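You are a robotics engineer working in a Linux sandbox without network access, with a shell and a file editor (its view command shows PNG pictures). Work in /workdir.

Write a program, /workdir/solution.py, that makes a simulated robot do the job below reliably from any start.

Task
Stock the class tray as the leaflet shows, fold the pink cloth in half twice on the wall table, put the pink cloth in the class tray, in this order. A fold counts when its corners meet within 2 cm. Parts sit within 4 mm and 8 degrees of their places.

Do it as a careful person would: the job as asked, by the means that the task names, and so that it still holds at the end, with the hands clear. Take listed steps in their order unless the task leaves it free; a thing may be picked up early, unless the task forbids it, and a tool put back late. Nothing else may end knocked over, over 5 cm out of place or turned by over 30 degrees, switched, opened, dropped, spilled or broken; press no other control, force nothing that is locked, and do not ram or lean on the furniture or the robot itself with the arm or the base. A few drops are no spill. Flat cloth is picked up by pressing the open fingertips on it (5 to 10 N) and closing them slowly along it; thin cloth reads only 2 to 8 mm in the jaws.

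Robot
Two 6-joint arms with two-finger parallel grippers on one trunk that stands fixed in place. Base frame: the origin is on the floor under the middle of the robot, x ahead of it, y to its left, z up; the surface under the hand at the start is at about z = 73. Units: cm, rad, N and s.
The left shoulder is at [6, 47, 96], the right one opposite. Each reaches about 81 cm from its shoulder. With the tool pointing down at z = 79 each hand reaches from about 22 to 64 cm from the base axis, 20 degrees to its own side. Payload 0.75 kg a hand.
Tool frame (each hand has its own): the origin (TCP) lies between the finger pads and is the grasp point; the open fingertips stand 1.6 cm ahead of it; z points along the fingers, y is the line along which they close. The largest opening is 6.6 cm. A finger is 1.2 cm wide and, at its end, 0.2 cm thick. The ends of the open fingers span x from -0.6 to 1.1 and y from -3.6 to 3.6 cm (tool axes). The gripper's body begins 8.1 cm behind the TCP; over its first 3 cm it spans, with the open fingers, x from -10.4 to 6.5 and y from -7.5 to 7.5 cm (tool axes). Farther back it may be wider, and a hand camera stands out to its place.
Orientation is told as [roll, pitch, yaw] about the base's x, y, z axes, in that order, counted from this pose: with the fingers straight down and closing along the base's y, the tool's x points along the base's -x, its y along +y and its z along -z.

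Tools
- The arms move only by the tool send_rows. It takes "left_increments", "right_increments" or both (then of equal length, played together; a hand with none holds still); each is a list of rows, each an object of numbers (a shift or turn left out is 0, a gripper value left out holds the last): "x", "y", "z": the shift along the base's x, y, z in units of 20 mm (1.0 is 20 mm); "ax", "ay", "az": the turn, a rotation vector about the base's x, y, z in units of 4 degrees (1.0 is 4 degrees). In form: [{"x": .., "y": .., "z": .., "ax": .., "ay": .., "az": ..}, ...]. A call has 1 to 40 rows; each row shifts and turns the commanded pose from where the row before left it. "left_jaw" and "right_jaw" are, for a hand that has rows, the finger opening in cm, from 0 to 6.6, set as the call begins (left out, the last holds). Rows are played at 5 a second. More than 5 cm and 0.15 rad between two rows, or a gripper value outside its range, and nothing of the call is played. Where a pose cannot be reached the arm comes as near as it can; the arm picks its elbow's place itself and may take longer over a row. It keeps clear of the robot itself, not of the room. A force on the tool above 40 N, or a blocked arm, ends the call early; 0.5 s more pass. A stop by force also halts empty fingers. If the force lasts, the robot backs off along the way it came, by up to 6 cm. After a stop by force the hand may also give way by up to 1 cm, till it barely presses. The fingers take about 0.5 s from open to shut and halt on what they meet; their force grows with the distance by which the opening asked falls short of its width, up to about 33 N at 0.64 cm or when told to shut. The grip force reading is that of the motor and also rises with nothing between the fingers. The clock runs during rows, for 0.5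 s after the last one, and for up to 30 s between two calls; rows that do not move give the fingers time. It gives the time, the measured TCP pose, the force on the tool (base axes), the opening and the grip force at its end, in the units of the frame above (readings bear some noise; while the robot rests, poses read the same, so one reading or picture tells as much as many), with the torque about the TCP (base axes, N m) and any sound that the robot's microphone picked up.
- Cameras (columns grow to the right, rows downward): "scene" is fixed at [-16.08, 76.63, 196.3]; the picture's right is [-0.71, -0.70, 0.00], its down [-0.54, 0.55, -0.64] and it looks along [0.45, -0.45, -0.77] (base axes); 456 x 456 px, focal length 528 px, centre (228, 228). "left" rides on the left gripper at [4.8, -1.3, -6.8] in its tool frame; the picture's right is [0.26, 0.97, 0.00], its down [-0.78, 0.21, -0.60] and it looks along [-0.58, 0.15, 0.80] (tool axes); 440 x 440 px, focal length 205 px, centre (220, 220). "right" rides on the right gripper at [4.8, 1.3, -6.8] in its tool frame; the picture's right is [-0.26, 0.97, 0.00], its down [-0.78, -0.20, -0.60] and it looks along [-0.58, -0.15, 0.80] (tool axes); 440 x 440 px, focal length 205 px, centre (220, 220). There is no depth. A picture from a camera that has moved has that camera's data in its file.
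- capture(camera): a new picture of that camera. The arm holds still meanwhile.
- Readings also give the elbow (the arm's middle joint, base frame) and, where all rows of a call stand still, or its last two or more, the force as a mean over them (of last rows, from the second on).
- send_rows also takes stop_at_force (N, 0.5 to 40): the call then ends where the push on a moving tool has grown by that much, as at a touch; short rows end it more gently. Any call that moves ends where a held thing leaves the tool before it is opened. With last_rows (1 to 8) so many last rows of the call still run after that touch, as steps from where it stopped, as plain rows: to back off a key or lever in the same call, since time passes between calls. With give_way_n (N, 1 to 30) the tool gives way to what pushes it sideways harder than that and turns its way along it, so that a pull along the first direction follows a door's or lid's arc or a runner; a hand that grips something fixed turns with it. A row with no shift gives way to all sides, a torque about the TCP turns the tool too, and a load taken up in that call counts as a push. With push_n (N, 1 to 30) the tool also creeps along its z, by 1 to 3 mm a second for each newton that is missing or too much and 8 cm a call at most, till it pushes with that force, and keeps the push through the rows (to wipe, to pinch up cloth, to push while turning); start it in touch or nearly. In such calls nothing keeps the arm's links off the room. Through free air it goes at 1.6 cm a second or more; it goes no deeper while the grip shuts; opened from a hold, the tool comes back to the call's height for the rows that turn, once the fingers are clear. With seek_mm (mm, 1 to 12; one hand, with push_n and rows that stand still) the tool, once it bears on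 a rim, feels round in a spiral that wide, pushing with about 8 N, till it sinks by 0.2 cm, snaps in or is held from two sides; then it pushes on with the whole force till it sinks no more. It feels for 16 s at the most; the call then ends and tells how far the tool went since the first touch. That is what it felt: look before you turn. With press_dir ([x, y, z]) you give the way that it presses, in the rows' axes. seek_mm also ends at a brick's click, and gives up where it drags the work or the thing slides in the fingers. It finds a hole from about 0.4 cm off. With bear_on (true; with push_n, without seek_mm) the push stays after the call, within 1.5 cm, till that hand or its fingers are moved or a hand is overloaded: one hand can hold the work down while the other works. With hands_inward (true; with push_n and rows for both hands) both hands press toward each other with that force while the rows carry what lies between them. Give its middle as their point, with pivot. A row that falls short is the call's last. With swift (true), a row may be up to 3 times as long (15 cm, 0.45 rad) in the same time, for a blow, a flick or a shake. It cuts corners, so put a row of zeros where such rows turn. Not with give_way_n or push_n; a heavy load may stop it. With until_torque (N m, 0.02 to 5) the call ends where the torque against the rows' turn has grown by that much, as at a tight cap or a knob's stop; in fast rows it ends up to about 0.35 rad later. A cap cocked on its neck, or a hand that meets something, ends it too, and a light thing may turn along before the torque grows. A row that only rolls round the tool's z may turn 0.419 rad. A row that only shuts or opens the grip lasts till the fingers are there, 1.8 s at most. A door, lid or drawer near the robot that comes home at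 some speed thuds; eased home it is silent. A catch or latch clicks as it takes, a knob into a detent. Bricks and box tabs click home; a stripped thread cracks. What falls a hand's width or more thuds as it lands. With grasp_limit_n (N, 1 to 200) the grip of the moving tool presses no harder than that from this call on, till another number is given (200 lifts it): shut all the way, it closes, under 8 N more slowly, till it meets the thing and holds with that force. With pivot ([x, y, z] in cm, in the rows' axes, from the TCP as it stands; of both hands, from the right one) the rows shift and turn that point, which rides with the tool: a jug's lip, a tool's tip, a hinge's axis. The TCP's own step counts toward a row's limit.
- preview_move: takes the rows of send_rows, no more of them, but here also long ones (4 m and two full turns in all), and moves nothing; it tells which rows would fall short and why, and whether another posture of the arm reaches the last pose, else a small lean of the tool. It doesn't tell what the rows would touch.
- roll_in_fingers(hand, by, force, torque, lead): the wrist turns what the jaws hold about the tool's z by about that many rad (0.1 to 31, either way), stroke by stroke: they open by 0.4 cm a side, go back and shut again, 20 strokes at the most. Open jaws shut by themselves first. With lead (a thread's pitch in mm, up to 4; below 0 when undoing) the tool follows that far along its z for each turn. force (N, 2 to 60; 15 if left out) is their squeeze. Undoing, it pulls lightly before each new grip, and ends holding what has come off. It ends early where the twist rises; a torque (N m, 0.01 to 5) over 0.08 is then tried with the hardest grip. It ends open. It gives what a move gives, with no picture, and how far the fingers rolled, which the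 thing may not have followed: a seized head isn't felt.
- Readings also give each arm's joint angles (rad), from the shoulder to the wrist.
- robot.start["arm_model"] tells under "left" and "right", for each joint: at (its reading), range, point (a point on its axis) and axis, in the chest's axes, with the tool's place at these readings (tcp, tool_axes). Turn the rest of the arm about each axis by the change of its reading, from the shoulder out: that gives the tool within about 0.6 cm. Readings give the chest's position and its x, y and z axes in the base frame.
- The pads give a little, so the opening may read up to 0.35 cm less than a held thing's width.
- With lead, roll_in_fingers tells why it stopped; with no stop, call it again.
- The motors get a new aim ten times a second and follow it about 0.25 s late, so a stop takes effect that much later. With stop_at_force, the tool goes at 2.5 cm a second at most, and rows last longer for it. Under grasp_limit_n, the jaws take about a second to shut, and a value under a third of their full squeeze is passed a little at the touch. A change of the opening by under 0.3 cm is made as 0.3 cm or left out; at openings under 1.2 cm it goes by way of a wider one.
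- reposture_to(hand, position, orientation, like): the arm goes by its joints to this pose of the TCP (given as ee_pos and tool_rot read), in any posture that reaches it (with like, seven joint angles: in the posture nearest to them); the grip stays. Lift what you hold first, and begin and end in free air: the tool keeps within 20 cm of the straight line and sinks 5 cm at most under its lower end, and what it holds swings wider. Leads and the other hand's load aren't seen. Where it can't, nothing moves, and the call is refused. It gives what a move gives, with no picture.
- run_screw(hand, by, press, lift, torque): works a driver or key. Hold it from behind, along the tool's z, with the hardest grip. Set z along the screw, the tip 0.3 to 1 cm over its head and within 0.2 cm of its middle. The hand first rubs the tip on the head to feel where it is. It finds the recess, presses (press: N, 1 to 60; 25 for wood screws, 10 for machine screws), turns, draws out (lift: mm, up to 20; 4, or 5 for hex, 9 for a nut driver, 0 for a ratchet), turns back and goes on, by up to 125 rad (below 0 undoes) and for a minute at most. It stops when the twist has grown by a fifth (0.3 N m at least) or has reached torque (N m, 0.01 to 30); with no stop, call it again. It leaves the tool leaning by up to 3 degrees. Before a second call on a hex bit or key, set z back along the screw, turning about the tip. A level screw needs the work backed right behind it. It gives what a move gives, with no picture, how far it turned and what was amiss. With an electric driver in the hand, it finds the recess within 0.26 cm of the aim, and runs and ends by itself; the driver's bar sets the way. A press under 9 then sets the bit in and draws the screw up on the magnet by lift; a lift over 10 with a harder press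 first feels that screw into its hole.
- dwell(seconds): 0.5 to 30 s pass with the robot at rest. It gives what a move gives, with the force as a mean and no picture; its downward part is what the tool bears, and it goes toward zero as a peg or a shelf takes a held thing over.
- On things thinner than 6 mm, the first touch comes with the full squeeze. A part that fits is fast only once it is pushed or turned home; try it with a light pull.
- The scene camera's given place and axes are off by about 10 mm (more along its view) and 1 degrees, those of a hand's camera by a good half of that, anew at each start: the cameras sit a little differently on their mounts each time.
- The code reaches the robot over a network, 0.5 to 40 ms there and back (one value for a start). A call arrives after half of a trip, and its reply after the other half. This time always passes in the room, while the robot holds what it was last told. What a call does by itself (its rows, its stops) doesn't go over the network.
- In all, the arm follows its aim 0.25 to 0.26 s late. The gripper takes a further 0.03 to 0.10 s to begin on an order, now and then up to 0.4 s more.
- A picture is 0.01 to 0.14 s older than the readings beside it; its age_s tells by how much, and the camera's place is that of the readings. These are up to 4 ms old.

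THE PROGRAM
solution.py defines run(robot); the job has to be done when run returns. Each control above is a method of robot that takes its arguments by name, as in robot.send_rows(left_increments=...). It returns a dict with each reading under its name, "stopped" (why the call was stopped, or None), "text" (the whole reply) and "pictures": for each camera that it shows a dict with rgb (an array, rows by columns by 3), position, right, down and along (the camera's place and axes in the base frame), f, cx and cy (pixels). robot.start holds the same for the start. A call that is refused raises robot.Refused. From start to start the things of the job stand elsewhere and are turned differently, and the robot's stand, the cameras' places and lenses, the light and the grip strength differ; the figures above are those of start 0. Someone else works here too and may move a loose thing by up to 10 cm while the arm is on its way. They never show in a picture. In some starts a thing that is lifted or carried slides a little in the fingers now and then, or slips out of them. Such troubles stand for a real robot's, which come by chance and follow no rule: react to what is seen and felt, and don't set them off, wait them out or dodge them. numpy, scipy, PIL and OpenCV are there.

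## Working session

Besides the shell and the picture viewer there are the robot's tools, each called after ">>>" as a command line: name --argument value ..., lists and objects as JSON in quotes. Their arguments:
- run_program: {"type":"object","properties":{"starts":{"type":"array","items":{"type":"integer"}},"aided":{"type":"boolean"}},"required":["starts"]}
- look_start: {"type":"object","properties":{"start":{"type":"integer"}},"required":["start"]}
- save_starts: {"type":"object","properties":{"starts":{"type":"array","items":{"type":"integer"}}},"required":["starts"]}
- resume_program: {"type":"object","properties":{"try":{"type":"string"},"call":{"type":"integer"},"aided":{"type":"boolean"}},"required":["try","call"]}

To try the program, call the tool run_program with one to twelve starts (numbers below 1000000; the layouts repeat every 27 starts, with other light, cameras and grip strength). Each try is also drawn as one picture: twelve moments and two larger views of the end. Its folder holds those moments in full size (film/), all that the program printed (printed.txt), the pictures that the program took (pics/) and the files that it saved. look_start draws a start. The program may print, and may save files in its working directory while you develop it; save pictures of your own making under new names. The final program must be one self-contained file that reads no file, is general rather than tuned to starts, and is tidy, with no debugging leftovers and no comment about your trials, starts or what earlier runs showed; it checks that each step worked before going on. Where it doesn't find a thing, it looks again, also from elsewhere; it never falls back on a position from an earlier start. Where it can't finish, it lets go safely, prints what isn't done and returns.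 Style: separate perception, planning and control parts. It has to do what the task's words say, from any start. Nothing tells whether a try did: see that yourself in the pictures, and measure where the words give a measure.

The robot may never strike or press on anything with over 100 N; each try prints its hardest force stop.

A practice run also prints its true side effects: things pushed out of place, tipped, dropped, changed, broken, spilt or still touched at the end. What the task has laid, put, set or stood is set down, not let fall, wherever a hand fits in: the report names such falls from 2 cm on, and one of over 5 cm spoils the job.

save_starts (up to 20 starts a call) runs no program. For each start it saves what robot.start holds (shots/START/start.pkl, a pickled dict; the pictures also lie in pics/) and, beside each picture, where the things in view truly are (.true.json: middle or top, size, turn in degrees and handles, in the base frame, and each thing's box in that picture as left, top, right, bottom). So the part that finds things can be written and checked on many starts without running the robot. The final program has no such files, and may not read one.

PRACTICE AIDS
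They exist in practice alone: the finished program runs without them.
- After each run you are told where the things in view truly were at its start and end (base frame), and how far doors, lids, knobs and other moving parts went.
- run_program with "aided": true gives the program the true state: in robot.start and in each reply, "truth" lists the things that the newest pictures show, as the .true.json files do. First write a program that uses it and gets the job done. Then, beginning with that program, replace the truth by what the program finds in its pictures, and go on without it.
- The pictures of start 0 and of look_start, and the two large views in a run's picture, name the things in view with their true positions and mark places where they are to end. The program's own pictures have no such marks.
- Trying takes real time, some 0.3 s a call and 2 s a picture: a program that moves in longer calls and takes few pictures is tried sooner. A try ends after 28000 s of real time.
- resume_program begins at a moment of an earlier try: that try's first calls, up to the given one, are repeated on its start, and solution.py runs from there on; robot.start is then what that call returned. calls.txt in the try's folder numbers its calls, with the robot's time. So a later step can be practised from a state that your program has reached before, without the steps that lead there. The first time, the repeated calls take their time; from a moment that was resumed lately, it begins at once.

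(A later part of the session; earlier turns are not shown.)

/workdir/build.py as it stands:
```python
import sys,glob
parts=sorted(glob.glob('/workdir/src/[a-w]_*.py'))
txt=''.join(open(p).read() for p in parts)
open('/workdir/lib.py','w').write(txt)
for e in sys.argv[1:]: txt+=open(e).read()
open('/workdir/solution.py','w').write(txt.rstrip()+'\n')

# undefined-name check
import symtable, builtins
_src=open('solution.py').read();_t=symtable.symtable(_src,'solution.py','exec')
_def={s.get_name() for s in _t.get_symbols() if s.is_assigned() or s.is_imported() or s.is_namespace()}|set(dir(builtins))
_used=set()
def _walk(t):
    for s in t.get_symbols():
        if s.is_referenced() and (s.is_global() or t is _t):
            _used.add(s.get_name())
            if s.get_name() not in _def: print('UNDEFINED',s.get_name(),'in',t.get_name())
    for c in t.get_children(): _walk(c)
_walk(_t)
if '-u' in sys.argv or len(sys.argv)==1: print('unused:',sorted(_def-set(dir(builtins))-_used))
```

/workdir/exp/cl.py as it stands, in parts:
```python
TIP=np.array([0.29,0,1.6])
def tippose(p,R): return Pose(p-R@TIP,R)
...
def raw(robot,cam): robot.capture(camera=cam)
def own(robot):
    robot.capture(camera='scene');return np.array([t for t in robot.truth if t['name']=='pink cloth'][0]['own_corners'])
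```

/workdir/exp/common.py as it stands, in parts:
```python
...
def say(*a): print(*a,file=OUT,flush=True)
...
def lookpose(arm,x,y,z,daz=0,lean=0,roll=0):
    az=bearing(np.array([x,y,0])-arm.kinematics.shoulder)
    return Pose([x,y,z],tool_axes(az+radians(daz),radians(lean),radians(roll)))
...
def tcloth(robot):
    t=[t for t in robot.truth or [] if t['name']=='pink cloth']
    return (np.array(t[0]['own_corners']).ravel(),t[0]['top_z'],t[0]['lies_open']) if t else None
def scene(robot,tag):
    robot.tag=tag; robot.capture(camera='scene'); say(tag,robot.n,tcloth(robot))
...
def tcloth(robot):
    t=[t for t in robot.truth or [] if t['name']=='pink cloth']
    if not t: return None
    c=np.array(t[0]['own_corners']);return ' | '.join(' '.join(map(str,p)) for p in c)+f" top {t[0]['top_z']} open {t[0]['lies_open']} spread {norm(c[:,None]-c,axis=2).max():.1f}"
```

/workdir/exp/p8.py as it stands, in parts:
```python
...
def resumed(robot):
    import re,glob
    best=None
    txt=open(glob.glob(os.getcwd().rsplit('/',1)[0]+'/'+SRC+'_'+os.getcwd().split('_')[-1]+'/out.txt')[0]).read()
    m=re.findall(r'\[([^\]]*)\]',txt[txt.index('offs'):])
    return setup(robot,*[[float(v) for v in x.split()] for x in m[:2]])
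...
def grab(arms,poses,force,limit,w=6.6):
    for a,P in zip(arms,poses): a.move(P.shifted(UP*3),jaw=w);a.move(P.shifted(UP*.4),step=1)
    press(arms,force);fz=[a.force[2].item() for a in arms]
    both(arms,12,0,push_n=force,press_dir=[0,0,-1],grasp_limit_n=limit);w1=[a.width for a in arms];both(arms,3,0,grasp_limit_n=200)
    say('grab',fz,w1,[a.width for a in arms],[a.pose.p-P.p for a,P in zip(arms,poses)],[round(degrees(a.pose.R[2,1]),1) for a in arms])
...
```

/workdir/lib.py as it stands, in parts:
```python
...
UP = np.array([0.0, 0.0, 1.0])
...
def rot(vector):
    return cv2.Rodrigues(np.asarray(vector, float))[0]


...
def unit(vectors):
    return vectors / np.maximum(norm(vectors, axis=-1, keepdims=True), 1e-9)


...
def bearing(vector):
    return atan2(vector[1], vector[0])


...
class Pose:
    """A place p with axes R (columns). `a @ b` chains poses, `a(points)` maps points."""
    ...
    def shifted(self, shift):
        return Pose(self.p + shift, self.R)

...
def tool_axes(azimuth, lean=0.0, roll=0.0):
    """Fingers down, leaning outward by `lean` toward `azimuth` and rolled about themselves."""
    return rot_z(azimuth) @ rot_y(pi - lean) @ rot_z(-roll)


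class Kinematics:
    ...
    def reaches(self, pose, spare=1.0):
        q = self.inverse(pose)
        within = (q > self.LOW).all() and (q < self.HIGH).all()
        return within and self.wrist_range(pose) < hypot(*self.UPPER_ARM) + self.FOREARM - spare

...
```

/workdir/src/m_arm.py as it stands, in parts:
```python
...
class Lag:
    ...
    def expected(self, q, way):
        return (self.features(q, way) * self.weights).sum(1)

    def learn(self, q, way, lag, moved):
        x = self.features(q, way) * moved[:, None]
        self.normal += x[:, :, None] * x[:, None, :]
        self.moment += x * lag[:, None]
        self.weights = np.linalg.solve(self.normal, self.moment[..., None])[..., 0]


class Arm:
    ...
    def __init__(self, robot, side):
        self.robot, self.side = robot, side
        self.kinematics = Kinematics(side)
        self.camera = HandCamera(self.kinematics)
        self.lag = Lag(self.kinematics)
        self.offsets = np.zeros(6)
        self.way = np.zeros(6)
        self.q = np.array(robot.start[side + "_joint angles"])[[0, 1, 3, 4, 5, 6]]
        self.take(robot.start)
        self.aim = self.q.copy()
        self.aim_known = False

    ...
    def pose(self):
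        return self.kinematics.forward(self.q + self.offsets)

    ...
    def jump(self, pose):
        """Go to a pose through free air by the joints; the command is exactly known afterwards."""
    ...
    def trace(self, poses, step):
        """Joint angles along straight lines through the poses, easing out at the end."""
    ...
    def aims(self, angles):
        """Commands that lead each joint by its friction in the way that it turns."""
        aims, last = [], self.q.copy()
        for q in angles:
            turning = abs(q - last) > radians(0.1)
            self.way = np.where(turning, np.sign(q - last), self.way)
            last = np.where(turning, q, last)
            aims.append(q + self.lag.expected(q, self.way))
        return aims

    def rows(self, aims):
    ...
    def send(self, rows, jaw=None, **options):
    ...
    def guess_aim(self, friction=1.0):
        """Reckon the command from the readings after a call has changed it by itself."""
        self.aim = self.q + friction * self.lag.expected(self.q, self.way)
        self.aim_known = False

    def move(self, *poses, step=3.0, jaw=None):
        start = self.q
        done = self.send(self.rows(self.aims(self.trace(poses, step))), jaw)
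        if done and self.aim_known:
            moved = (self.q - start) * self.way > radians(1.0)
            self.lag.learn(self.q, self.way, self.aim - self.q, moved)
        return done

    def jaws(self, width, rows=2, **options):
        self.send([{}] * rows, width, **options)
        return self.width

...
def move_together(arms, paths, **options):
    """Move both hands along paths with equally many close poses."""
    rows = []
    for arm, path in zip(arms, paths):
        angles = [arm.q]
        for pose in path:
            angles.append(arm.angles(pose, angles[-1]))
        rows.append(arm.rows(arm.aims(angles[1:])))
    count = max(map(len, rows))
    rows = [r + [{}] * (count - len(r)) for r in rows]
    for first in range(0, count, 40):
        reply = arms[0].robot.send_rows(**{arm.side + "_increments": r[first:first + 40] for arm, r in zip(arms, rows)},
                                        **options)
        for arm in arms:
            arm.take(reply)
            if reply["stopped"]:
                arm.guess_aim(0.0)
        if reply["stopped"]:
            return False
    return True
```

```bash
cd /workdir; cat src/b_view.py src/c_cloth.py
```

```text
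# ======================================================================================
# Perception: pictures, edges and the hand cameras
# ======================================================================================

class View:
    """A picture with the camera's pose (axes: right, down, along) and the pixels that can be used."""

    def __init__(self, picture, gains=1.0):
        self.rgb = cv2.GaussianBlur(picture["rgb"].astype(np.float32), (0, 0), 0.7) * np.float32(gains)
        self.camera = Pose(picture["position"], np.c_[picture["right"], picture["down"], picture["along"]])
        self.f = picture["f"]
        self.centre = np.array([picture["cx"], picture["cy"]]) - 0.5
        self.free = np.zeros(self.rgb.shape[:2], np.uint8)
        self.free[3:-3, 3:-3] = 1
        self.q = self.tool = None

    def project(self, points):
        local = self.camera.local(points)
        return local[..., :2] / np.maximum(local[..., 2:], 0.05) * self.f + self.centre

    def rays(self, pixels):
        flat = (np.asarray(pixels, float) - self.centre) / self.f
        return np.concatenate([flat, np.ones_like(flat[..., :1])], -1) @ self.camera.R.T

    def on_level(self, pixels, z):
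        rays = self.rays(pixels)
        return self.camera.p + rays * ((z - self.camera.p[2]) / np.minimum(rays[..., 2:], -0.02))

    def sample(self, pixels, image=None, method=cv2.INTER_LINEAR):
        image = self.rgb if image is None else image
        grid = np.clip(pixels, -9, 999).astype(np.float32)
        if grid.size == 0:
            return np.zeros(grid.shape[:-1] + image.shape[2:], image.dtype)
        values = cv2.remap(image, grid.reshape(-1, grid.shape[-2], 2), None, method, borderMode=cv2.BORDER_REPLICATE)
        return values.reshape(grid.shape[:-1] + image.shape[2:])

    def sees(self, pixels):
        return self.sample(pixels, self.free, cv2.INTER_NEAREST) > 0

    def normals(self, points, tangents, toward):
        """Pixels of edge points and the edges' normals in the picture, on the side of `toward`."""
        pixels = self.project(points)
        along = unit(self.project(points + 0.01 * tangents) - pixels)
        normals = np.c_[-along[:, 1], along[:, 0]]
        side = ((self.project(points + 0.01 * toward) - pixels) * normals).sum(1, keepdims=True)
        return pixels, np.where(side < 0, -normals, normals)

    def profiles(self, pixels, normals, reach, image=None):
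        """The picture along each normal, at half-pixel steps from -reach - 1 to reach + 1."""
        steps = np.arange(-reach - 1, reach + 1.01, 0.5)
        line = pixels[:, None] + normals[:, None] * steps[:, None]
        beside = (normals[:, ::-1] * [-1, 1])[:, None]
        return sum(self.sample(line + k * beside, image) for k in (-1, 0, 1)) / 3

    def slopes(self, points, normals):
        """How many pixels each point moves along its normal for each cm that it shifts."""
        local = self.camera.local(points)
        depth = np.maximum(local[:, 2:], 0.5)
        inward = -(normals * local[:, :2]).sum(1, keepdims=True) / depth
        return np.c_[normals, inward] * self.f / depth @ self.camera.R.T


def rises(profiles):
    return profiles[:, 2:] - profiles[:, :-2]


def peaks(scores, spread=None):
    """Offset (pixels) and height of the peak in each row of scores; `spread` favours near ones."""
    steps = (np.arange(scores.shape[1]) - (scores.shape[1] - 1) / 2) / 2
    weighted = scores if spread is None else scores * np.exp(-0.5 * (steps / spread) ** 2)
    best = np.argmax(weighted[:, 1:-1], 1) + 1
    before, at, after = (scores[np.arange(len(best)), best + k] for k in (-1, 0, 1))
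    between = np.clip(0.5 * (before - after) / np.minimum(before - 2 * at + after, -1e-6), -1, 1)
    return steps[best] + 0.5 * between, at


def robust_step(slopes, misses, weights, scale, stiffness, pull):
    """The parameter step that explains the misses, with outliers damped and a spring toward `pull`."""
    step, spring = np.zeros(slopes.shape[1]), np.diag(np.square(stiffness))
    for width in (4 * scale, 2 * scale, scale, scale):
        w = weights / (1 + ((misses - slopes @ step) / width) ** 2)
        step = np.linalg.solve(slopes.T @ (slopes * w[:, None]) + spring, slopes.T @ (w * misses) + spring @ pull)
    return step


def chroma(rgb):
    """Log ratios of red and of blue to green; they change little with the light's strength."""
    logs = np.log(rgb + np.float32(6))
    return logs[..., 0] - logs[..., 1], logs[..., 2] - logs[..., 1]


class HandCamera:
    """Knows where one hand's camera truly sits, from the sight of its own fingers."""

    FAR_EDGE, NEAR_EDGE = np.array([-0.352, 0.094, -1.0]), np.array([0.21, 0.413, -1.0])

    def __init__(self, kinematics):
        self.kinematics = kinematics
        self.told = self.mount = None
        self.gains = np.ones(3)

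    @staticmethod
    def tip_corners(side, width):
        return (np.array([-0.192, side * (width / 2 + 0.01), 1.615]),
                np.array([0.775, side * (width / 2 + 0.01), 1.605]),
                np.array([0.775, side * (width / 2 + 0.236), 1.605]))

    def finger_edges(self, width):
        edges = []
        for side in (1, -1):
            far, inner, outer = self.tip_corners(side, width)
            far_edge, near_edge = self.FAR_EDGE * [1, side, 1], self.NEAR_EDGE * [1, side, 1]
            edges += [(far + t * far_edge, far_edge, [-1, 0, 0]) for t in np.linspace(0.3, 4.5, 12)]
            edges += [(outer + t * near_edge, near_edge, [1, 0, 0]) for t in np.linspace(0.3, 2.0, 8)]
            edges += [(far + t * (inner - far), inner - far, [0, 0, 1]) for t in np.linspace(0.25, 0.75, 4)]
        return [np.array(column, float) for column in zip(*edges)]

    def find_mount(self, pictures, tools, width):
        """Fit the mount to the outline of the open fingers in pictures taken at the read tool poses."""
        views = [View(picture) for picture in pictures]
        mounts = [tool.inverse() @ view.camera for tool, view in zip(tools, views)]
        self.told = Pose(np.mean([m.p for m in mounts], 0), Rotation.from_matrix([m.R for m in mounts]).mean().as_matrix())
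        view = views[0]
        brightness = np.median([v.rgb.mean(2) for v in views], 0).astype(np.float32)
        points, tangents, outward = self.finger_edges(width)
        error = np.zeros(6)
        for reach in (30, 30, 20, 12, 7, 4, 2, 2):
            view.camera = Pose(self.told.p + error[:3], rot(error[3:]) @ self.told.R)
            pixels, normals = view.normals(points, tangents, outward)
            misses, strength = peaks(rises(view.profiles(pixels, normals, reach, brightness)))
            slopes = -view.slopes(points, normals)
            slopes = np.c_[slopes, np.cross(points - view.camera.p, slopes)]
            weights = np.clip((strength - 5) / 15, 0, 1) * view.sees(pixels)
            error += robust_step(slopes, misses, weights, max(0.3, reach / 3), [0.5] * 3 + [60] * 3, -error)
        self.mount = Pose(self.told.p + error[:3], rot(error[3:]) @ self.told.R)
        return np.median(abs(misses)) < 0.6

    def view(self, picture, q, offsets, width):
        view = View(picture, self.gains)
        view.q = self.kinematics.inverse(view.camera @ self.told.inverse(), q)
        self.place(view, offsets)
        hidden = np.zeros_like(view.free)
        for side in (1, -1):
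            far, inner, outer = self.tip_corners(side, width)
            flip = np.array([1, side, 1])
            bulge = outer + flip * np.array([[0.9, 1.8, -4.2], [1.3, 3.6, -4.6], [1.2, 5.5, -5.5], [-1.5, 5.5, -8.0]])
            outline = np.vstack([far, inner, outer, far + 9.5 * flip * self.FAR_EDGE, inner + [1.0, 0, -5.0], bulge])
            cv2.fillConvexPoly(hidden, cv2.convexHull(view.project(view.tool(outline)).astype(np.int32)), 1)
        view.free &= 1 - cv2.dilate(hidden, np.ones((7, 7), np.uint8))
        return view

    def place(self, view, offsets):
        view.tool = self.kinematics.forward(view.q + offsets)
        view.camera = view.tool @ self.mount


# ======================================================================================
# Perception: the cloth, and the arms' joint offsets from its edges
# ======================================================================================

CLOTH_Z = TABLE_Z + 0.12


def cloth_mask(view, least=1500):
    red, blue = chroma(view.rgb)
    pink = (red > 0.28) & (red < 1.15) & (blue > 0.02) & (blue < red * 0.85) & (view.rgb[..., 0] > 55)
    mask = cv2.morphologyEx(pink.astype(np.uint8), cv2.MORPH_OPEN, np.ones((3, 3)))
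    _, labels, stats, _ = cv2.connectedComponentsWithStats(mask)
    return (mask & (stats[:, cv2.CC_STAT_AREA] >= least)[labels]).astype(np.uint8)


def cloth_outline(view):
    """Pixels on the cloth's outline, with the outward normals."""
    pixels, normals = [np.zeros((0, 2))], [np.zeros((0, 2))]
    for contour in cv2.findContours(cloth_mask(view), cv2.RETR_EXTERNAL, cv2.CHAIN_APPROX_NONE)[0]:
        line = contour[:, 0].astype(float)
        along = unit(np.roll(line, -5, 0) - np.roll(line, 5, 0))
        pixels.append(line[::4])
        normals.append((along[:, ::-1] * [-1, 1])[::4])
    pixels, normals = np.vstack(pixels), np.vstack(normals)
    seen = view.sees(pixels) & view.sees(pixels + 4 * normals)
    pixels, normals = pixels[seen], normals[seen]
    if not len(pixels):
        return pixels, normals
    profiles = view.profiles(pixels, normals, 3)
    offsets, strength = peaks(rises(profiles[..., 1] - profiles[..., 0]))
    clean = (strength > 5) & (profiles[:, -1].mean(1) > 0.4 * profiles[:, 0].mean(1))
    return (pixels + normals * offsets[:, None])[clean], normals[clean]


def table_gains(views):
    """Colour gains that make the table top round the cloth neutral."""
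    colours = []
    for view in views:
        pixels, normals = cloth_outline(view)
        colours.append(view.sample(pixels + 5 * normals))
    colours = np.vstack(colours)
    return 1 / np.median(colours / colours.mean(1, keepdims=True), 0)


def find_offsets(camera, views):
    """The joint offsets that make the open cloth's four edges agree in all views, and its corners."""
    outlines = [cloth_outline(view) for view in views]
    points = [view.on_level(pixels, CLOTH_Z) for view, (pixels, _) in zip(views, outlines)]
    tangents = [unit(view.on_level(pixels + normals[:, ::-1] * [-1, 1], CLOTH_Z) - p)
                for view, (pixels, normals), p in zip(views, outlines, points)]
    facing = np.concatenate([np.arctan2(t[:, 0], -t[:, 1]) for t in tangents])
    if len(facing) < 200:
        raise Trouble("the cloth is not in sight")
    yaw = np.angle(np.exp(4j * facing).sum()) / 4
    sides = np.round((facing - yaw) / (pi / 2)).astype(int) % 4
    usable = np.cos(4 * (facing - yaw)) > 0.3
    if min(np.bincount(sides[usable], minlength=4)) < 10:
        raise Trouble("an edge of the cloth is not in sight")
    points = np.vstack(points)
    middle = np.median(points, 0)
    ranges = np.concatenate([norm(v.on_level(o[0], CLOTH_Z) - v.camera.p, axis=1) for v, o in zip(views, outlines)])
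    angles = yaw + np.arange(4) * pi / 2
    spans = [np.median((points[usable & (sides == k)] - middle) @ heading(angles[k])) for k in range(4)]

    def misses(x):
        for view in views:
            camera.place(view, x[:6])
        flat = np.vstack([view.on_level(pixels, CLOTH_Z) for view, (pixels, _) in zip(views, outlines)]) - middle
        across = flat[:, 0] * np.cos(x[6:10])[sides] + flat[:, 1] * np.sin(x[6:10])[sides] - x[10:][sides]
        return (across * views[0].f / ranges)[usable]

    x = np.r_[np.zeros(6), angles, spans]
    stiffness = np.r_[200, 60, 60, 60, 60, 20, np.full(4, 1.0), np.full(4, 0.01)]
    start = x.copy()
    for scale in (12, 6, 3, 1.5, 0.8, 0.8):
        now = misses(x)
        slopes = np.stack([(misses(x + 1e-4 * e) - now) / 1e-4 for e in np.eye(14)], 1)
        x += robust_step(slopes, -now, np.ones(len(now)), scale, stiffness, start - x)
    spread = np.median(abs(misses(x)))
    lines = np.c_[np.cos(x[6:10]), np.sin(x[6:10])]
    corners = [np.r_[np.linalg.solve(lines[[k - 1, k]], x[10:][[k - 1, k]]), 0] + middle for k in range(4)]
    return x[:6], np.array(corners), spread


def waist_offsets(shoulders, corners):
    """The turn of each arm about its waist that makes both see the cloth in the same place."""
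    swing = [np.cross(UP, c - shoulder)[:, :2].ravel() for shoulder, c in zip(shoulders, corners)]
    apart = (corners[1] - corners[0])[:, :2].ravel()
    return np.linalg.lstsq(np.c_[swing[0], -swing[1]], apart, rcond=None)[0]


def edge_points(views):
    """Points on the cloth's outline on the table, with their outward directions."""
    points, facing = [], []
    for view in views:
        pixels, normals = cloth_outline(view)
        flat = view.on_level(pixels, CLOTH_Z)
        along = unit(view.on_level(pixels + normals[:, ::-1] * [-1, 1], CLOTH_Z) - flat)
        points.append(flat)
        facing.append(np.cross(UP, along))
    return np.vstack(points), np.vstack(facing)


def find_cloth(views, yaw):
    """The corners of the cloth as it lies, anticlockwise from the near right one of a cloth turned by `yaw`."""
    points, facing = edge_points(views)
    if len(points) < 30:
        return None
    angles = np.arctan2(facing[:, 1], facing[:, 0])
    yaw += np.angle(np.exp(4j * (angles - yaw)).sum()) / 4
    middle = np.median(points, 0)
    lines = []
    for k in (2, 3, 0, 1):
        normal = heading(yaw + k * pi / 2)
        along = np.cross(UP, normal)
        side = points[facing @ normal > 0.87] - middle
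        if len(side) < 6:
            return None
        level = np.median(side @ normal)
        shift, slope = robust_step(np.c_[np.ones(len(side)), side @ along], side @ normal - level,
                                   np.ones(len(side)), 0.15, [0.01, 3.0], np.zeros(2))
        lines.append(np.r_[(normal - slope * along)[:2], level + shift])
    lines = np.array(lines)
    return np.array([middle + np.r_[np.linalg.solve(lines[[k, (k + 1) % 4], :2], lines[[k, (k + 1) % 4], 2]), 0]
                     for k in range(4)])
```

```bash
cd /workdir; for f in common cl cl2 p8 f1 fold5 p13 p14; do echo "#### $f"; cat exp/$f.py; done
```

```text
#### common
import pickle,os,time
np.set_printoptions(precision=2,suppress=True,linewidth=170)
LOG=[];OUT=open('out.txt','w')
def say(*a): print(*a,file=OUT,flush=True)
class Rec:
    def __init__(s,robot): s.r=robot; s.start=robot.start; s.Refused=robot.Refused; s.last=robot.start; s.truth=robot.start.get('truth'); s.tag=''; s.n=0
    def __getattr__(s,name):
        def call(**k):
            r=getattr(s.r,name)(**k); s.n+=1
            if name=='capture':
                (c,p),=r['pictures'].items(); s.truth=r.get('truth')
                LOG.append(dict(p,cam=c,tag=s.tag,n=s.n,truth=s.truth,state={k:v for k,v in s.last.items() if k not in('pictures','truth','text')}))
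            else:
                s.last=r
                if r.get('stopped'): say('STOP',s.n,r['stopped'][:200])
            return r
        return call
def save(**k): pickle.dump(dict(caps=LOG,**k),open('log.pkl','wb'))
def lookpose(arm,x,y,z,daz=0,lean=0,roll=0):
    az=bearing(np.array([x,y,0])-arm.kinematics.shoulder)
    return Pose([x,y,z],tool_axes(az+radians(daz),radians(lean),radians(roll)))
def park(a): a.move(Pose([32,-45*a.kinematics.sign,98],tool_axes(0)),step=4)
def calibrate(robot):
    L,R=Arm(robot,'left'),Arm(robot,'right');cs=[]
    for a in(L,R): a.jump(Pose([32,-45*a.kinematics.sign,100],tool_axes(0)))
    robot.tag='cloth'
    for a in(L,R):
        s=a.kinematics.sign;P=[];T=[];Q=[]
        for x,y,z,daz,lean,roll in [(32,-14,100,0,0,-20),(36,-4,102,0,10,-55),(42,2,100,0,25,-20),(45,0,96,-35,25,35),(40,-8,90,30,10,-70),(38,-12,90,0,-10,20),(28,-20,88,0,25,0)]:
            a.move(lookpose(a,x,y*s,z,daz*s,lean,roll*s)); P.append(a.picture());T.append(a.read);Q.append(a.q)
        park(a)
        a.camera.find_mount(P,T,a.width)
        a.camera.gains=table_gains([a.camera.view(p,q,a.offsets,a.width) for p,q in zip(P,Q)])
        a.offsets,c,sp=find_offsets(a.camera,[a.camera.view(p,q,a.offsets,a.width) for p,q in zip(P,Q)]);cs.append(c)
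    k=min(range(4),key=lambda k:norm(np.roll(cs[1],k,0)-cs[0]));cs[1]=np.roll(cs[1],k,0)
    w=waist_offsets([L.kinematics.shoulder,R.kinematics.shoulder],cs)
    for i,a in enumerate((L,R)):
        a.offsets[0]=w[i]*a.kinematics.sign; cs[i]=a.kinematics.shoulder+(cs[i]-a.kinematics.shoulder)@rot_z(w[i]).T
    c=(cs[0]+cs[1])/2; m=c.mean(0)
    c=np.array([c[np.argmax((c-m)@[sx,sy,0])] for sx,sy in((-1,1),(-1,-1),(1,-1),(1,1))])
    say('offs',np.degrees(L.offsets),np.degrees(R.offsets),'corners',c[:,:2].ravel(),tcloth(robot))
    return L,R,c
def tcloth(robot):
    t=[t for t in robot.truth or [] if t['name']=='pink cloth']
    return (np.array(t[0]['own_corners']).ravel(),t[0]['top_z'],t[0]['lies_open']) if t else None
def scene(robot,tag):
    robot.tag=tag; robot.capture(camera='scene'); say(tag,robot.n,tcloth(robot))
def startno(robot):
    for i in range(31):
        s=pickle.load(open(f'/workdir/shots/{i}/start.pkl','rb'))
        if norm(np.array(s['left_ee_pos'])-robot.start['left_ee_pos'])<.3 and norm(np.array(s['right_ee_pos'])-robot.start['right_ee_pos'])<.3: return i
    return -1
def reachpose(a,p,least=0):
    az=bearing(p-a.kinematics.shoulder)
    for lean in range(least,70,2):
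        P=Pose(p,tool_axes(az,radians(lean)))
        if a.kinematics.reaches(P,2): return P
def tcloth(robot):
    t=[t for t in robot.truth or [] if t['name']=='pink cloth']
    if not t: return None
    c=np.array(t[0]['own_corners']);return ' | '.join(' '.join(map(str,p)) for p in c)+f" top {t[0]['top_z']} open {t[0]['lies_open']} spread {norm(c[:,None]-c,axis=2).max():.1f}"
#### cl
TIP=np.array([0.29,0,1.6])
def tippose(p,R): return Pose(p-R@TIP,R)
def fitpose(a,p,head,least=0,roll=0,spare=1.5):
    rad=bearing(p-a.kinematics.shoulder);best=None
    for off in range(0,50,5):
        h=head+np.sign(wrap(rad-head))*min(radians(off),abs(wrap(rad-head)))
        for lean in range(least,52,3):
            Rt=tool_axes(h,radians(lean),roll)
            if all(a.kinematics.reaches(tippose(p+UP*z,Rt),spare) for z in(0,16)):
                c=off+.5*lean
                if best is None or c<best[0]: best=(c,Rt,off,lean)
                break
    if best is None: say('no pose',a.side,p);return tool_axes(rad,.8,roll)
    return best[1]
def both(arms,rows,jaw=None,**k):
    for a in arms:
        k[a.side+'_increments']=[{}]*rows
        if jaw is not None: k[a.side+'_jaw']=jaw
    r=arms[0].robot.send_rows(**k)
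    for a in arms:a.take(r)
def glide(arms,goals,step=1.5):
    n=max(max(2,ceil(a.pose.gap(g)[0]/step),ceil(a.pose.gap(g)[1]/.08)) for a,g in zip(arms,goals))
    return move_together(arms,[[a.pose.toward(g,s) for s in np.arange(1,n+1)/n] for a,g in zip(arms,goals)])
def pinch(arms,poses,w,force=6):
    robot=arms[0].robot
    for a,P in zip(arms,poses): a.move(P.shifted(UP*2),jaw=w);a.move(P.shifted(UP*.5),step=1)
    both(arms,3,push_n=force,press_dir=[0,0,-1]);say('pressed',[(a.pose.p-P.p,a.force[2]) for a,P in zip(arms,poses)])
    both(arms,10,0,push_n=force,press_dir=[0,0,-1],grasp_limit_n=6);both(arms,2,0,grasp_limit_n=200)
    say('shut',[(a.pose.p-P.p,a.width,a.reply[a.side+'_gripper_force']) for a,P in zip(arms,poses)])
    for a in arms:a.look()
    glide(arms,[a.pose.shifted(UP*3) for a in arms],1)
    for a in arms:a.guess_aim()
    say('lift',[(a.width,a.reply[a.side+'_gripper_force']) for a in arms])
def holdpose(a,p,head,way,tilt):
    T=rot(np.cross(UP,way)*tilt)
    for lean in range(0,55,3):
        P=tippose(p,T@tool_axes(head,radians(lean)))
        if a.kinematics.reaches(P,1.5): return P
    say('no pose',a.side,p);return P
def setup(robot,ol,orr):
    L,R=Arm(robot,'left'),Arm(robot,'right');L.offsets=np.radians(ol);R.offsets=np.radians(orr)
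    return L,R
def raw(robot,cam): robot.capture(camera=cam)
def own(robot):
    robot.capture(camera='scene');return np.array([t for t in robot.truth if t['name']=='pink cloth'][0]['own_corners'])
#### cl2
def tr_(robot,name,key):
    no=robot.no%27
    import json,glob
    for f in sorted(glob.glob(f'/workdir/shots/{no}/pics/*.true.json')):
        for t in json.load(open(f))['things']:
            if t['name']==name and key in t: return t
def level(arms,force):
    for k in range(2):
        rows={}
        for a in arms:
            t=a.pose.R[2,1];ax=unit(a.pose.R[:,0]*[1,1,0]);v=-np.sign(np.cross(ax,a.pose.R[:,1])[2])*ax*np.clip(2*t,-.03,.03)*(abs(t)>.002)/ROW_TURN
            rows[a.side+'_increments']=[dict(ax=v[0],ay=v[1]),{},{}]
        r=arms[0].robot.send_rows(**rows,push_n=force,press_dir=[0,0,-1])
        for a in arms:a.take(r)
        say(' level',[(round(degrees(a.pose.R[2,1]),2),a.force[2].item()) for a in arms])
def pinch(arms,poses,w,force=6):
    robot=arms[0].robot
    for a,P in zip(arms,poses): a.move(P.shifted(UP*2),jaw=w);a.move(P.shifted(UP*.4),step=1)
    both(arms,3,push_n=force,press_dir=[0,0,-1]);say('pressed',[(a.pose.p-P.p,a.force[2].item(),round(degrees(a.pose.R[2,1]),1)) for a,P in zip(arms,poses)])
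    level(arms,force)
    both(arms,14,0,push_n=force,press_dir=[0,0,-1],grasp_limit_n=6);both(arms,2,0,grasp_limit_n=200)
    say('shut',[(a.pose.p-P.p,a.width,a.reply[a.side+'_gripper_force']) for a,P in zip(arms,poses)])
    glide(arms,[a.pose.shifted(UP*4) for a in arms],1)
    for a in arms:a.guess_aim();a.look()
    say('lift',[(a.width,a.reply[a.side+'_gripper_force']) for a in arms],tcloth(robot))
def lay(arms,length,end,way,heads,tilt,drag=3,top_ok=1.5):
    robot=arms[0].robot
    glide(arms,[a.pose.shifted(UP*(73+length+top_ok+1.5-a.pose(TIP)[2])) for a in arms])
    A=[holdpose(a,e-way*(length+drag)+UP*(length+3),h,way,0) for a,e,h in zip(arms,end,heads)]
    B=[holdpose(a,e+UP*1.3,h,way,tilt) for a,e,h in zip(arms,end,heads)]
    glide(arms,A);both(arms,4)
    paths=[]
    for e,Pa,Pb in zip(end,A,B):
        path=[]
        for s in np.linspace(0,1,25)[1:]:
            d=s*(length+drag);z=np.interp(d,[0,1.5,4.5,length+drag],[length+1.5,length-1.2,length-2.8,1.3])
            path.append(tippose(e-way*(length+drag-d)+UP*z,Pa.toward(Pb,s).R))
        paths.append(path)
    move_together(arms,paths)
    if norm(arms[0].pose.p-paths[0][-1].p)>2: say(arms[0].reply['text'][:400])
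    both(arms,3,2.5)
    glide(arms,[a.pose.shifted(way*3.5+UP*.3) for a in arms],1);glide(arms,[a.pose.shifted(UP*8) for a in arms],2);scene(robot,'laid')
#### p8
OFFS={}
def resumed(robot):
    import re,glob
    best=None
    txt=open(glob.glob(os.getcwd().rsplit('/',1)[0]+'/'+SRC+'_'+os.getcwd().split('_')[-1]+'/out.txt')[0]).read()
    m=re.findall(r'\[([^\]]*)\]',txt[txt.index('offs'):])
    return setup(robot,*[[float(v) for v in x.split()] for x in m[:2]])
def press(arms,force):
    robot=arms[0].robot
    both(arms,4,push_n=force,press_dir=[0,0,-1])
    for k in range(2):
        rows={}
        for a in arms:
            t=a.pose.R[2,1];ax=unit(a.pose.R[:,0]*[1,1,0]);v=-np.sign(np.cross(ax,a.pose.R[:,1])[2])*ax*np.clip(2*t,-.03,.03)*(abs(t)>.002)/ROW_TURN
            rows[a.side+'_increments']=[dict(ax=v[0],ay=v[1]),{},{}]
        r=robot.send_rows(**rows,push_n=force,press_dir=[0,0,-1])
        for a in arms:a.take(r)
def grab(arms,poses,force,limit,w=6.6):
    for a,P in zip(arms,poses): a.move(P.shifted(UP*3),jaw=w);a.move(P.shifted(UP*.4),step=1)
    press(arms,force);fz=[a.force[2].item() for a in arms]
    both(arms,12,0,push_n=force,press_dir=[0,0,-1],grasp_limit_n=limit);w1=[a.width for a in arms];both(arms,3,0,grasp_limit_n=200)
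    say('grab',fz,w1,[a.width for a in arms],[a.pose.p-P.p for a,P in zip(arms,poses)],[round(degrees(a.pose.R[2,1]),1) for a in arms])
def run(robot):
    robot=Rec(robot)
    try: go(robot)
    except Exception:
        import traceback;say(traceback.format_exc()[-700:])
#### f1
def fit(a,p,head,lean,way,tilt,spare=1.2):
    own=np.sign(way@(a.kinematics.shoulder-p))
    for t in tilt+own*np.radians(np.arange(0,90,3)):
        P=tippose(p,rot(np.cross(UP,way)*t)@tool_axes(head,lean))
        if a.kinematics.reaches(P,spare): return P
    say('no pose',a.side,p);return P
def layp(arms,length,ends,way,pose,drag=3):
    robot=arms[0].robot
    glide(arms,[pose(i,a.pose(TIP)*[1,1,0]+UP*(73+length+3),0) for i,a in enumerate(arms)])
    glide(arms,[pose(i,e-way*(length+drag)+UP*(length+3),0) for i,e in enumerate(ends)]);both(arms,4)
    for a in arms:a.guess_aim()
    scene(robot,'hang')
    paths=[]
    for i,e in enumerate(ends):
        path=[]
        for s in np.linspace(0,1,25)[1:]:
            d=s*(length+drag);z=np.interp(d,[0,1.5,4.5,length+drag],[length+1.5,length-1.2,length-2.8,1.3])
            path.append(pose(i,e-way*(length+drag-d)+UP*z,s))
        paths.append(path)
    move_together(arms,paths)
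    for a,p in zip(arms,paths):
        if norm(a.pose.p-p[-1].p)>1.5: say('short',a.side,a.reply['text'][-300:])
    scene(robot,'down');both(arms,3,2.5)
def fold1(robot,L,R,c,mid,psi=0,f=6,lim=6):
    arms=(L,R);NL,NR,FR,FL=c;yaw=bearing(FL+FR-NL-NR);ex=heading(yaw);ey=np.cross(UP,ex)
    poses=[]
    for a,s in((L,1),(R,-1)):
        g=((NL+FL)/2 if s>0 else (NR+FR)/2)-s*ey*2.5
        P=holdpose(a,g,yaw-s*pi/2,ex,0)
        a.move(P.shifted(UP*10));poses.append(P)
    grab(arms,poses,f,lim);glide(arms,[a.pose.shifted(UP*4) for a in arms],1)
    for a in arms:a.guess_aim()
    scene(robot,'tent');ex=heading(psi);ey=np.cross(UP,ex);span=norm((L.pose(TIP)-R.pose(TIP))[:2])-.2
    layp(arms,10.85,[mid+ey*span/2,mid-ey*span/2],-ex,lambda i,p,s:holdpose(arms[i],p,psi+(i-.5)*pi,-ex,s*radians(35)))
    glide(arms,[a.pose.shifted(-ex*3.5+UP*.3) for a in arms],1);glide(arms,[a.pose.shifted(UP*8) for a in arms],2);scene(robot,'laid')
#### fold5
def tilted(head,tilt): return rot(heading(head)*tilt)@tool_axes(head)
def at(p,R,local): return Pose(p-R@np.array(local),R)
def run(robot):
    robot=Rec(robot)
    try: go(robot)
    finally: save()
def go(robot):
    robot.no=no=startno(robot);say(no)
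    L,R,c=calibrate(robot);arms=(L,R)
    NL,NR,FR,FL=c;yaw=bearing(FL+FR-NL-NR);ex=heading(yaw);ey=np.cross(UP,ex);w,f=6.6,5
    poses=[]
    for a,s in((L,1),(R,-1)):
        g=((NL+FL)/2 if s>0 else (NR+FR)/2)-s*ey*2.5
        P=holdpose(a,g,yaw-s*pi/2,ex,0)
        a.move(P.shifted(UP*10));poses.append(P)
    pinch(arms,poses,w,f)
    tt=tr_(robot,'class tray','centre');ty=wrap(2*radians(tt['yaw']+90))/2;ex=heading(ty);ey=np.cross(UP,ex);tc=np.array(tt['centre'])*[1,1,0]+UP*73
    cu=-5.75 if abs(tt['yaw']+90)<45 else 5.75
    over={0:1.6,1:1.2,3:1.6,4:1.6,7:1.2,23:1.6,25:1.4}.get(no,1.4)
    un=max(cu-10.5,(min(NL[0],NR[0])+3-tc[0]))
    span=norm((L.pose(TIP)-R.pose(TIP))[:2])-.2
    mid=tc+ex*(un+10.6)+ey*(11-over+16.3)+UP*.1;ends=[mid+ey*span/2,mid-ey*span/2+UP*2]
    lay(arms,13.85-w/2+.5,ends,ex,[ty-pi/2,ty+pi/2],0)
    c=own(robot);e=(c[1]+c[2])/2;u=(e-tc)@ex+6.3;say('edge v',(c[1:3]-tc)@ey,'u',u,un,robot.n);ve=(e-tc)@ey
    L.move(lookpose(L,tc[0]+u-14,tc[1]+40,92,0,10,40),jaw=6.6)
    T=tilted(ty,radians(45));low=[0.29,-3.3,1.6]
    P=lambda v,z:at(tc+ex*u+ey*v+UP*z,T,low)
    R.move(P(ve-2,9),jaw=6.6);R.move(P(ve-2,2.5));R.move(P(ve-2,.7),step=1);raw(robot,'right');say('low',R.pose(low)-tc,R.force)
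    R.move(P(10.4,.65),step=.6);raw(robot,'right');say('in',R.pose(low)-tc,R.force,tcloth(robot))
    R.move(P(10.4,2.9),step=.8);raw(robot,'right');R.move(P(ve+2.2,3),step=.6)
    tip=R.pose(low)
    for w in (4.5,2.5,1.2,0):
        R.move(at(tip,T,[0.29,-w/2,1.6]),jaw=w,step=1)
    ws=[R.jaws(0,1) for k in range(4)];say('shut',ws,R.reply['right_gripper_force'],robot.n)
    Q=lambda v,z,t:at(tc+ex*u+ey*v+UP*z,tilted(ty,radians(t)),TIP)
    R.move(Q(12.5,6,45),step=1.2);raw(robot,'right');R.move(Q(11,9,45),Q(11.5,13,40),step=1.2);raw(robot,'right');raw(robot,'left');c=own(robot);say('apex',R.width,tcloth(robot),robot.n)
    if abs(c[1,2]-c[2,2])>5: return
    a=(c[0]+c[3])/2;av=(a-tc)@ey;u=(a-tc)@ex+6.3
    for t in range(40,60,3):
        if R.kinematics.reaches(Q(av-1,2,t),1.0): break
    say('left end',av,u,'tilt',t)
    R.move(Q(av-16,13,t),Q(av-12,11,t),Q(av-7,6,t),step=1.2)
    R.move(Q(av-4.5,2,t),step=1);raw(robot,'left');say('down',tcloth(robot),robot.n)
    tip=R.pose(TIP);T=R.pose.R
    for w in (1.5,3):R.move(at(tip,T,[0.29,-w/2,1.6]),jaw=w,step=1)
    R.move(R.pose.shifted(ey*3.5-UP*.3),step=1);R.move(R.pose.shifted(UP*8-ey*1));raw(robot,'left');c=own(robot);say('done',robot.n,tcloth(robot))
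    m=c.mean(0);sv=(m-tc)@ey-15.9;u=(m-tc)@ex+6.3;T=tilted(ty,radians(35));say('spine',sv)
    if sv<16.3: return
    R.move(P(sv-1.2,7),jaw=6.6);R.move(P(sv-1.2,.15),step=1);raw(robot,'right');say('low',R.pose(low)-tc,R.force)
    R.move(P(sv+2.2,.1),step=.6);raw(robot,'right');say('in',R.pose(low)-tc,R.force,tcloth(robot))
    tip=R.pose(low)+UP*.5
    for w in (4.5,2.5,1.2,0):
        R.move(at(tip,T,[0.29,-w/2,1.6]),jaw=w,step=1)
    R.jaws(0,3);say('shut',R.width,R.reply['right_gripper_force'])
    R.move(Q(sv+1,5.5,45),step=1.2);u=cu;R.move(Q(4,6,45),Q(-6.5,5.5,45),step=1.5);raw(robot,'right');say('over',tcloth(robot))
    R.move(Q(-6,2,40),step=1);tip=R.pose(TIP);T=R.pose.R
    for w in (1.5,3):R.move(at(tip,T,[0.29,-w/2,1.6]),jaw=w,step=1)
    R.move(R.pose.shifted(-ey*3.5+UP*2.5),step=1);R.move(lookpose(R,tc[0]+cu-10,tc[1],92,0,15,-20),jaw=6.6);raw(robot,'right');scene(robot,'end');say('tray',tc,ty)
#### p13
def run(robot):
    robot=Rec(robot);robot.no=no=startno(robot);say(no)
    L,R,c=calibrate(robot)
    rim=tr_(robot,'class tray','centre')['centre'][1]+11.5
    psi=radians(-10);ex=heading(psi);ey=np.cross(UP,ex)
    g=np.array([41.5,max(-9,rim+8.5),73.1]);fold1(robot,L,R,c,g+ey*12.65-ex*3.9,psi)
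    page(robot,L,R,*{0:(6.6,.7),1:(5,.5),4:(6.6,.3),7:(5,.5)}.get(no,(6.6,.7)))
def fine(a,P,step=1):
    a.guess_aim();a.move(P,step=step)
def page(robot,L,R,w,tab):
    c=own(robot);ey=unit((c[0]+c[3]-c[1]-c[2])*[1,1,0]);ex=np.cross(ey,UP);psi=bearing(ex)
    end=c[1:3].mean(0);end=end+ey*((c[1:3]-end)@ey).max()
    g=end-ex*6.2+ey*(w/2+tab);g[2]=73.2
    R.jump(lookpose(R,g[0]-6,g[1]-8,90,0,25,0));R.jaws(6.6,1)
    P=holdpose(L,g,psi,ex,0);L.jump(P.shifted(UP*8));say('lean',degrees(angle_between(P.R[:,2],-UP)))
    grab([L],[P],12,12,w)
    L.move(L.pose.shifted(UP*4),step=1);L.guess_aim();raw(robot,'right');say('4',L.width,tcloth(robot))
    side=0
    def Q(d,z,t,lean,local=TIP):
        T=rot(-ex*radians(t))@tool_axes(psi,radians(lean));return Pose(g+ey*d+ex*side+UP*(z-.2)-T@local,T)
    l0=degrees(angle_between(P.R[:,2],-UP))
    L.move(Q(2,6,10,l0*.8),Q(6,8.5,20,l0*.5),step=1);L.guess_aim();R.move(lookpose(R,g[0]-7,g[1]+6,88,-5,35,0));raw(robot,'right');say('up',L.width,tcloth(robot))
    L.move(Q(11,9,35,l0*.3),Q(15,7.5,45,10),step=1);L.guess_aim();raw(robot,'right');c=own(robot);say('over',tcloth(robot));left=(c[0]+c[3])/2;reach=(left-g)@ey-w-tab;side=(left-g)@ex-6.2
    L.move(Q(reach-2,4.5,45,5),Q(reach,2,45,5),step=1);L.guess_aim();raw(robot,'right');say('down',L.pose(TIP),tcloth(robot))
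    for o,t in ((1.5,40),(3.5,25),(6.6,0)):L.move(Q(reach+o/3,1.6 if t else 1.3,t,5,[.29,o/2,1.6]),jaw=o,step=1)
    fine(L,Q(reach+2.2,1.2,0,5,[.29,3.3,1.6]));raw(robot,'right');say('open',L.pose(TIP),tcloth(robot))
    L.move(Q(reach+8.5,1.2,0,5,[.29,3.3,1.6]),step=.6);raw(robot,'right');say('half',L.pose(TIP),tcloth(robot))
    L.move(Q(reach+16,1.4,0,5,[.29,3.3,1.6]),step=.6);L.move(L.pose.shifted(UP*8));R.move(lookpose(R,g[0]-2,g[1]+12,92,0,25,0));raw(robot,'right');scene(robot,'done')
#### p14
SRC='032'
def reachp(a,g,psi):
    for off in (0,5,10,15):
      for lean in range(0,50,3):
        P=tippose(g,tool_axes(psi-radians(off),radians(lean)))
        if a.kinematics.reaches(P,.8): say('off',off);return P
def go(robot):
    L,R=resumed(robot);no=int(os.getcwd().split('start')[-1])
    page(robot,L,R,*{0:(6.6,.7),1:(5,.5),4:(6.6,.3),7:(5,.5)}.get(no,(6.6,.7)))
def fine(a,P,step=1):
    a.guess_aim();a.move(P,step=step)
def page(robot,L,R,w,tab):
    c=own(robot);ey=unit((c[0]+c[3]-c[1]-c[2])*[1,1,0]);ex=np.cross(ey,UP);psi=bearing(ex)
    end=c[1:3].mean(0);end=end+ey*((c[1:3]-end)@ey).max()
    g=end-ex*6.2+ey*(w/2+tab);g[2]=73.2
    R.jump(lookpose(R,g[0]-6,g[1]-22,92,0,25,0));R.jaws(6.6,1)
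    P=reachp(L,g,psi);L.jump(P.shifted(UP*8));say('lean',degrees(angle_between(P.R[:,2],-UP)))
    grab([L],[P],12,12,w)
    L.move(L.pose.shifted(UP*4),step=1);L.guess_aim();raw(robot,'right');say('4',L.width,tcloth(robot))
    side=0
    def Q(d,z,t,lean,local=TIP):
        T=rot(-ex*radians(t))@tool_axes(psi,radians(lean));return Pose(g+ey*d+ex*side+UP*(z-.2)-T@local,T)
    l0=degrees(angle_between(P.R[:,2],-UP))
    L.move(Q(2,6,10,l0*.8),Q(6,8.5,20,l0*.5),step=1);L.guess_aim();R.move(lookpose(R,g[0]-7,g[1]-4,90,10,30,0));raw(robot,'right');say('up',L.width,tcloth(robot))
    L.move(Q(11,9,35,l0*.3),Q(15,7.5,45,10),step=1);L.guess_aim();raw(robot,'right');c=own(robot);say('over',tcloth(robot));left=(c[0]+c[3])/2;reach=(left-g)@ey-w-tab;side=(left-g)@ex-6.2
    L.move(Q(reach-2,4.5,45,5),Q(reach,2,45,5),step=1);L.guess_aim();raw(robot,'right');say('down',L.pose(TIP),tcloth(robot))
    for o,t in ((1.5,40),(3.5,25),(6.6,0)):L.move(Q(reach+o/3,1.6 if t else 1.3,t,5,[.29,o/2,1.6]),jaw=o,step=1)
    fine(L,Q(reach+2.2,1.2,0,5,[.29,3.3,1.6]));raw(robot,'right');say('open',L.pose(TIP),tcloth(robot))
    L.move(Q(reach+8.5,1.2,0,5,[.29,3.3,1.6]),step=.6);raw(robot,'right');say('half',L.pose(TIP),tcloth(robot))
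    L.move(Q(reach+16,1.4,0,5,[.29,3.3,1.6]),step=.6);L.move(L.pose.shifted(UP*8));R.move(lookpose(R,g[0]-2,g[1]+12,92,0,25,0));raw(robot,'right');scene(robot,'done')
```

View /workdir/start0/pics/000_scene.png

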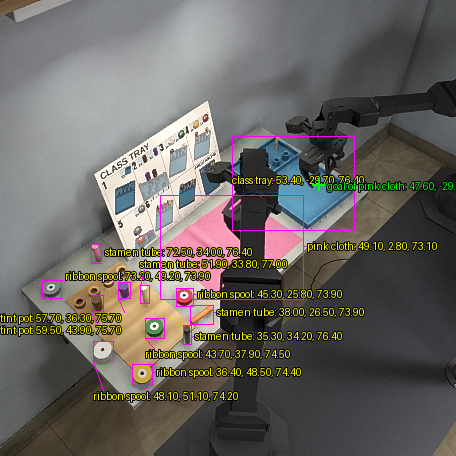

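```bash
cd /workdir; python - <<'E'
s=open('src/m_arm.py').read()
s=s.replace('''        self.way = np.zeros(6)
        self.q = np''','''        self.way, self.turned_at = np.zeros(6), np.zeros(6)
        self.q = np''')
s=s.replace('''        aims, last = [], self.q.copy()
        for q in angles:
            turning = abs(q - last) > radians(0.1)
            self.way = np.where(turning, np.sign(q - last), self.way)
            last = np.where(turning, q, last)
''','''        aims, last, self.turned_at = [], self.q, self.q
        for q in angles:
            turning = abs(q - last) > radians(0.1)
            way = np.where(turning, np.sign(q - last), self.way)
            self.turned_at = np.where(way != self.way, last, self.turned_at)
            self.way, last = way, np.where(turning, q, last)
''')
s=s.replace('''    def move(self, *poses, step=3.0, jaw=None):
        start = self.q
        done = self.send(self.rows(self.aims(self.trace(poses, step))), jaw)
        if done and self.aim_known:
            moved = (self.q - start) * self.way > radians(1.0)
            self.lag.learn(self.q, self.way, self.aim - self.q, moved)
        return done
''','''    def review(self):
        """Learn from the joints that have just slid: their lag if the command is known, else the command."""
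        slid = (self.q - self.turned_at) * self.way
        if self.aim_known:
            self.lag.learn(self.q, self.way, self.aim - self.q, slid > radians(1.0))
        else:
            self.aim = np.where(slid > radians(0.6), self.q + self.lag.expected(self.q, self.way), self.aim)

    def move(self, *poses, step=3.0, jaw=None):
        done = self.send(self.rows(self.aims(self.trace(poses, step))), jaw)
        if done:
            self.review()
        return done
''')
s=s.replace('''        if reply["stopped"]:
            return False
    return True
''','''        if reply["stopped"]:
            return False
    for arm in arms:
        arm.review()
    return True
''')
open('src/m_arm.py','w').write(s)
E
cat > exp/p15.py <<'E'
SRC='032'
def reachp(a,g,psi):
    for lean in range(0,50,3):
        P=tippose(g,tool_axes(psi,radians(lean)))
        if a.kinematics.reaches(P,1.2): return P,lean
def go(robot):
    L,R=resumed(robot);no=int(os.getcwd().split('start')[-1])
    tee(robot,L,R,*{0:(3.5,70,7),1:(3.5,78,8),4:(2.5,70,7),7:(3,62,6)}.get(no))
def tee(robot,L,R,tab,tilt,h):
    c=own(robot);ey=unit((c[0]+c[3]-c[1]-c[2])*[1,1,0]);ex=np.cross(ey,UP);psi=bearing(ex);sg=1 if SRC=='022' else -1
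    end=c[1:3].mean(0);end=end+ey*((c[1:3]-end)@ey).min()
    g=end+sg*ex*6.2+ey*(3.3+tab);g[2]=73.2
    def Q(d,z,t,lean=0,local=TIP,side=0):
        T=rot(ex*radians(t))@tool_axes(psi,radians(lean));return Pose(g+ey*d+ex*side+UP*(z-.2)-T@local,T)
    R.jump(Q(-14,13,50));R.jaws(6.6,1)
    P,l0=reachp(L,g,psi);L.jump(P.shifted(UP*8));say('lean',l0)
    grab([L],[P],12,12,6.6);L.guess_aim(0);side=(L.pose(TIP)-g)@ex
    L.move(Q(0,3.5,-15,l0,side=side),step=1);say('4',L.width,L.pose(TIP)-g,tcloth(robot))
    L.move(Q(1,h,-tilt,l0,side=side),step=1.5);L.move(Q(1,h,-tilt,l0,side=side));R.move(Q(-7,h+.5,tilt,side=side));raw(robot,'right');say('up',L.width,L.pose(TIP)-g,tcloth(robot));scene(robot,'up')
    R.move(Q(-.5,h-1.2,tilt,side=side),step=1);raw(robot,'right');raw(robot,'left');R.jaws(0,6);say('shut',R.width,robot.n);raw(robot,'right')
    L.jaws(4,3);L.move(Q(7,h+4,-tilt+10,l0,side=side),step=1.5);L.move(lookpose(L,g[0]-12,g[1]+33,90,0,20,40),jaw=6.6)
    R.move(Q(0,9,55),Q(7,13,45),step=1.2);raw(robot,'right');raw(robot,'left');c=own(robot);say('apex',R.width,tcloth(robot),robot.n)
    left=(c[0]+c[3])/2;av=(left-g)@ey;side=(left-g)@ex+sg*6.2
    for t in range(35,70,3):
        if R.kinematics.reaches(Q(av-1,2,t,side=side),1.0): break
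    say('left end',av,side,'tilt',t)
    R.move(Q(av-16,13,t,side=side),Q(av-12,11,t,side=side),Q(av-7,6,t,side=side),step=1.2)
    R.move(Q(av-4.5,2.2,t,side=side),step=1);raw(robot,'left');say('down',R.pose(TIP)-g,tcloth(robot),robot.n)
    for w in (1.5,3):R.move(Q(av-4.5,2.2,t,0,[.29,-w/2,1.6],side),jaw=w,step=1)
    R.move(R.pose.shifted(ey*3.5-UP*.3),step=1);R.move(R.pose.shifted(UP*8-ey*1));raw(robot,'left');scene(robot,'done')
E
python build.py exp/common.py exp/cl.py exp/cl2.py exp/p8.py exp/f1.py exp/p15.py; cat ml.py mp.py
```

```text
import sys,glob,cv2,os
from mont import mont
# ml.py run last-n cols scale
fs=[]
for d in sorted(glob.glob(f'runs/{sys.argv[1]}*')):
    fs+=[f for f in sorted(glob.glob(f'{d}/pics/*.png'),key=lambda f:int(os.path.basename(f).split('_')[0])) if len(sys.argv)<6 or sys.argv[5] not in f][-int(sys.argv[2]):]
mont([cv2.imread(f) for f in fs],int(sys.argv[3]),'v/m.png',float(sys.argv[4]),[f.split('/')[1][9:]+':'+os.path.basename(f)[:-4] for f in fs])
import sys,glob,cv2,os
from mont import mont
d=sys.argv[1];lo=int(sys.argv[2]);hi=int(sys.argv[3]);cols=int(sys.argv[4]) if len(sys.argv)>4 else 4;sc=float(sys.argv[5]) if len(sys.argv)>5 else 1
flt=sys.argv[6] if len(sys.argv)>6 else ''
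fs=[f for f in sorted(glob.glob(f'runs/{d}/pics/*{flt}*.png'),key=lambda f:int(os.path.basename(f).split('_')[0])) if lo<=int(os.path.basename(f).split('_')[0])<=hi]
mont([cv2.imread(f) for f in fs],cols,'v/m.png',sc,[os.path.basename(f)[:-4] for f in fs]);print(len(fs))
```

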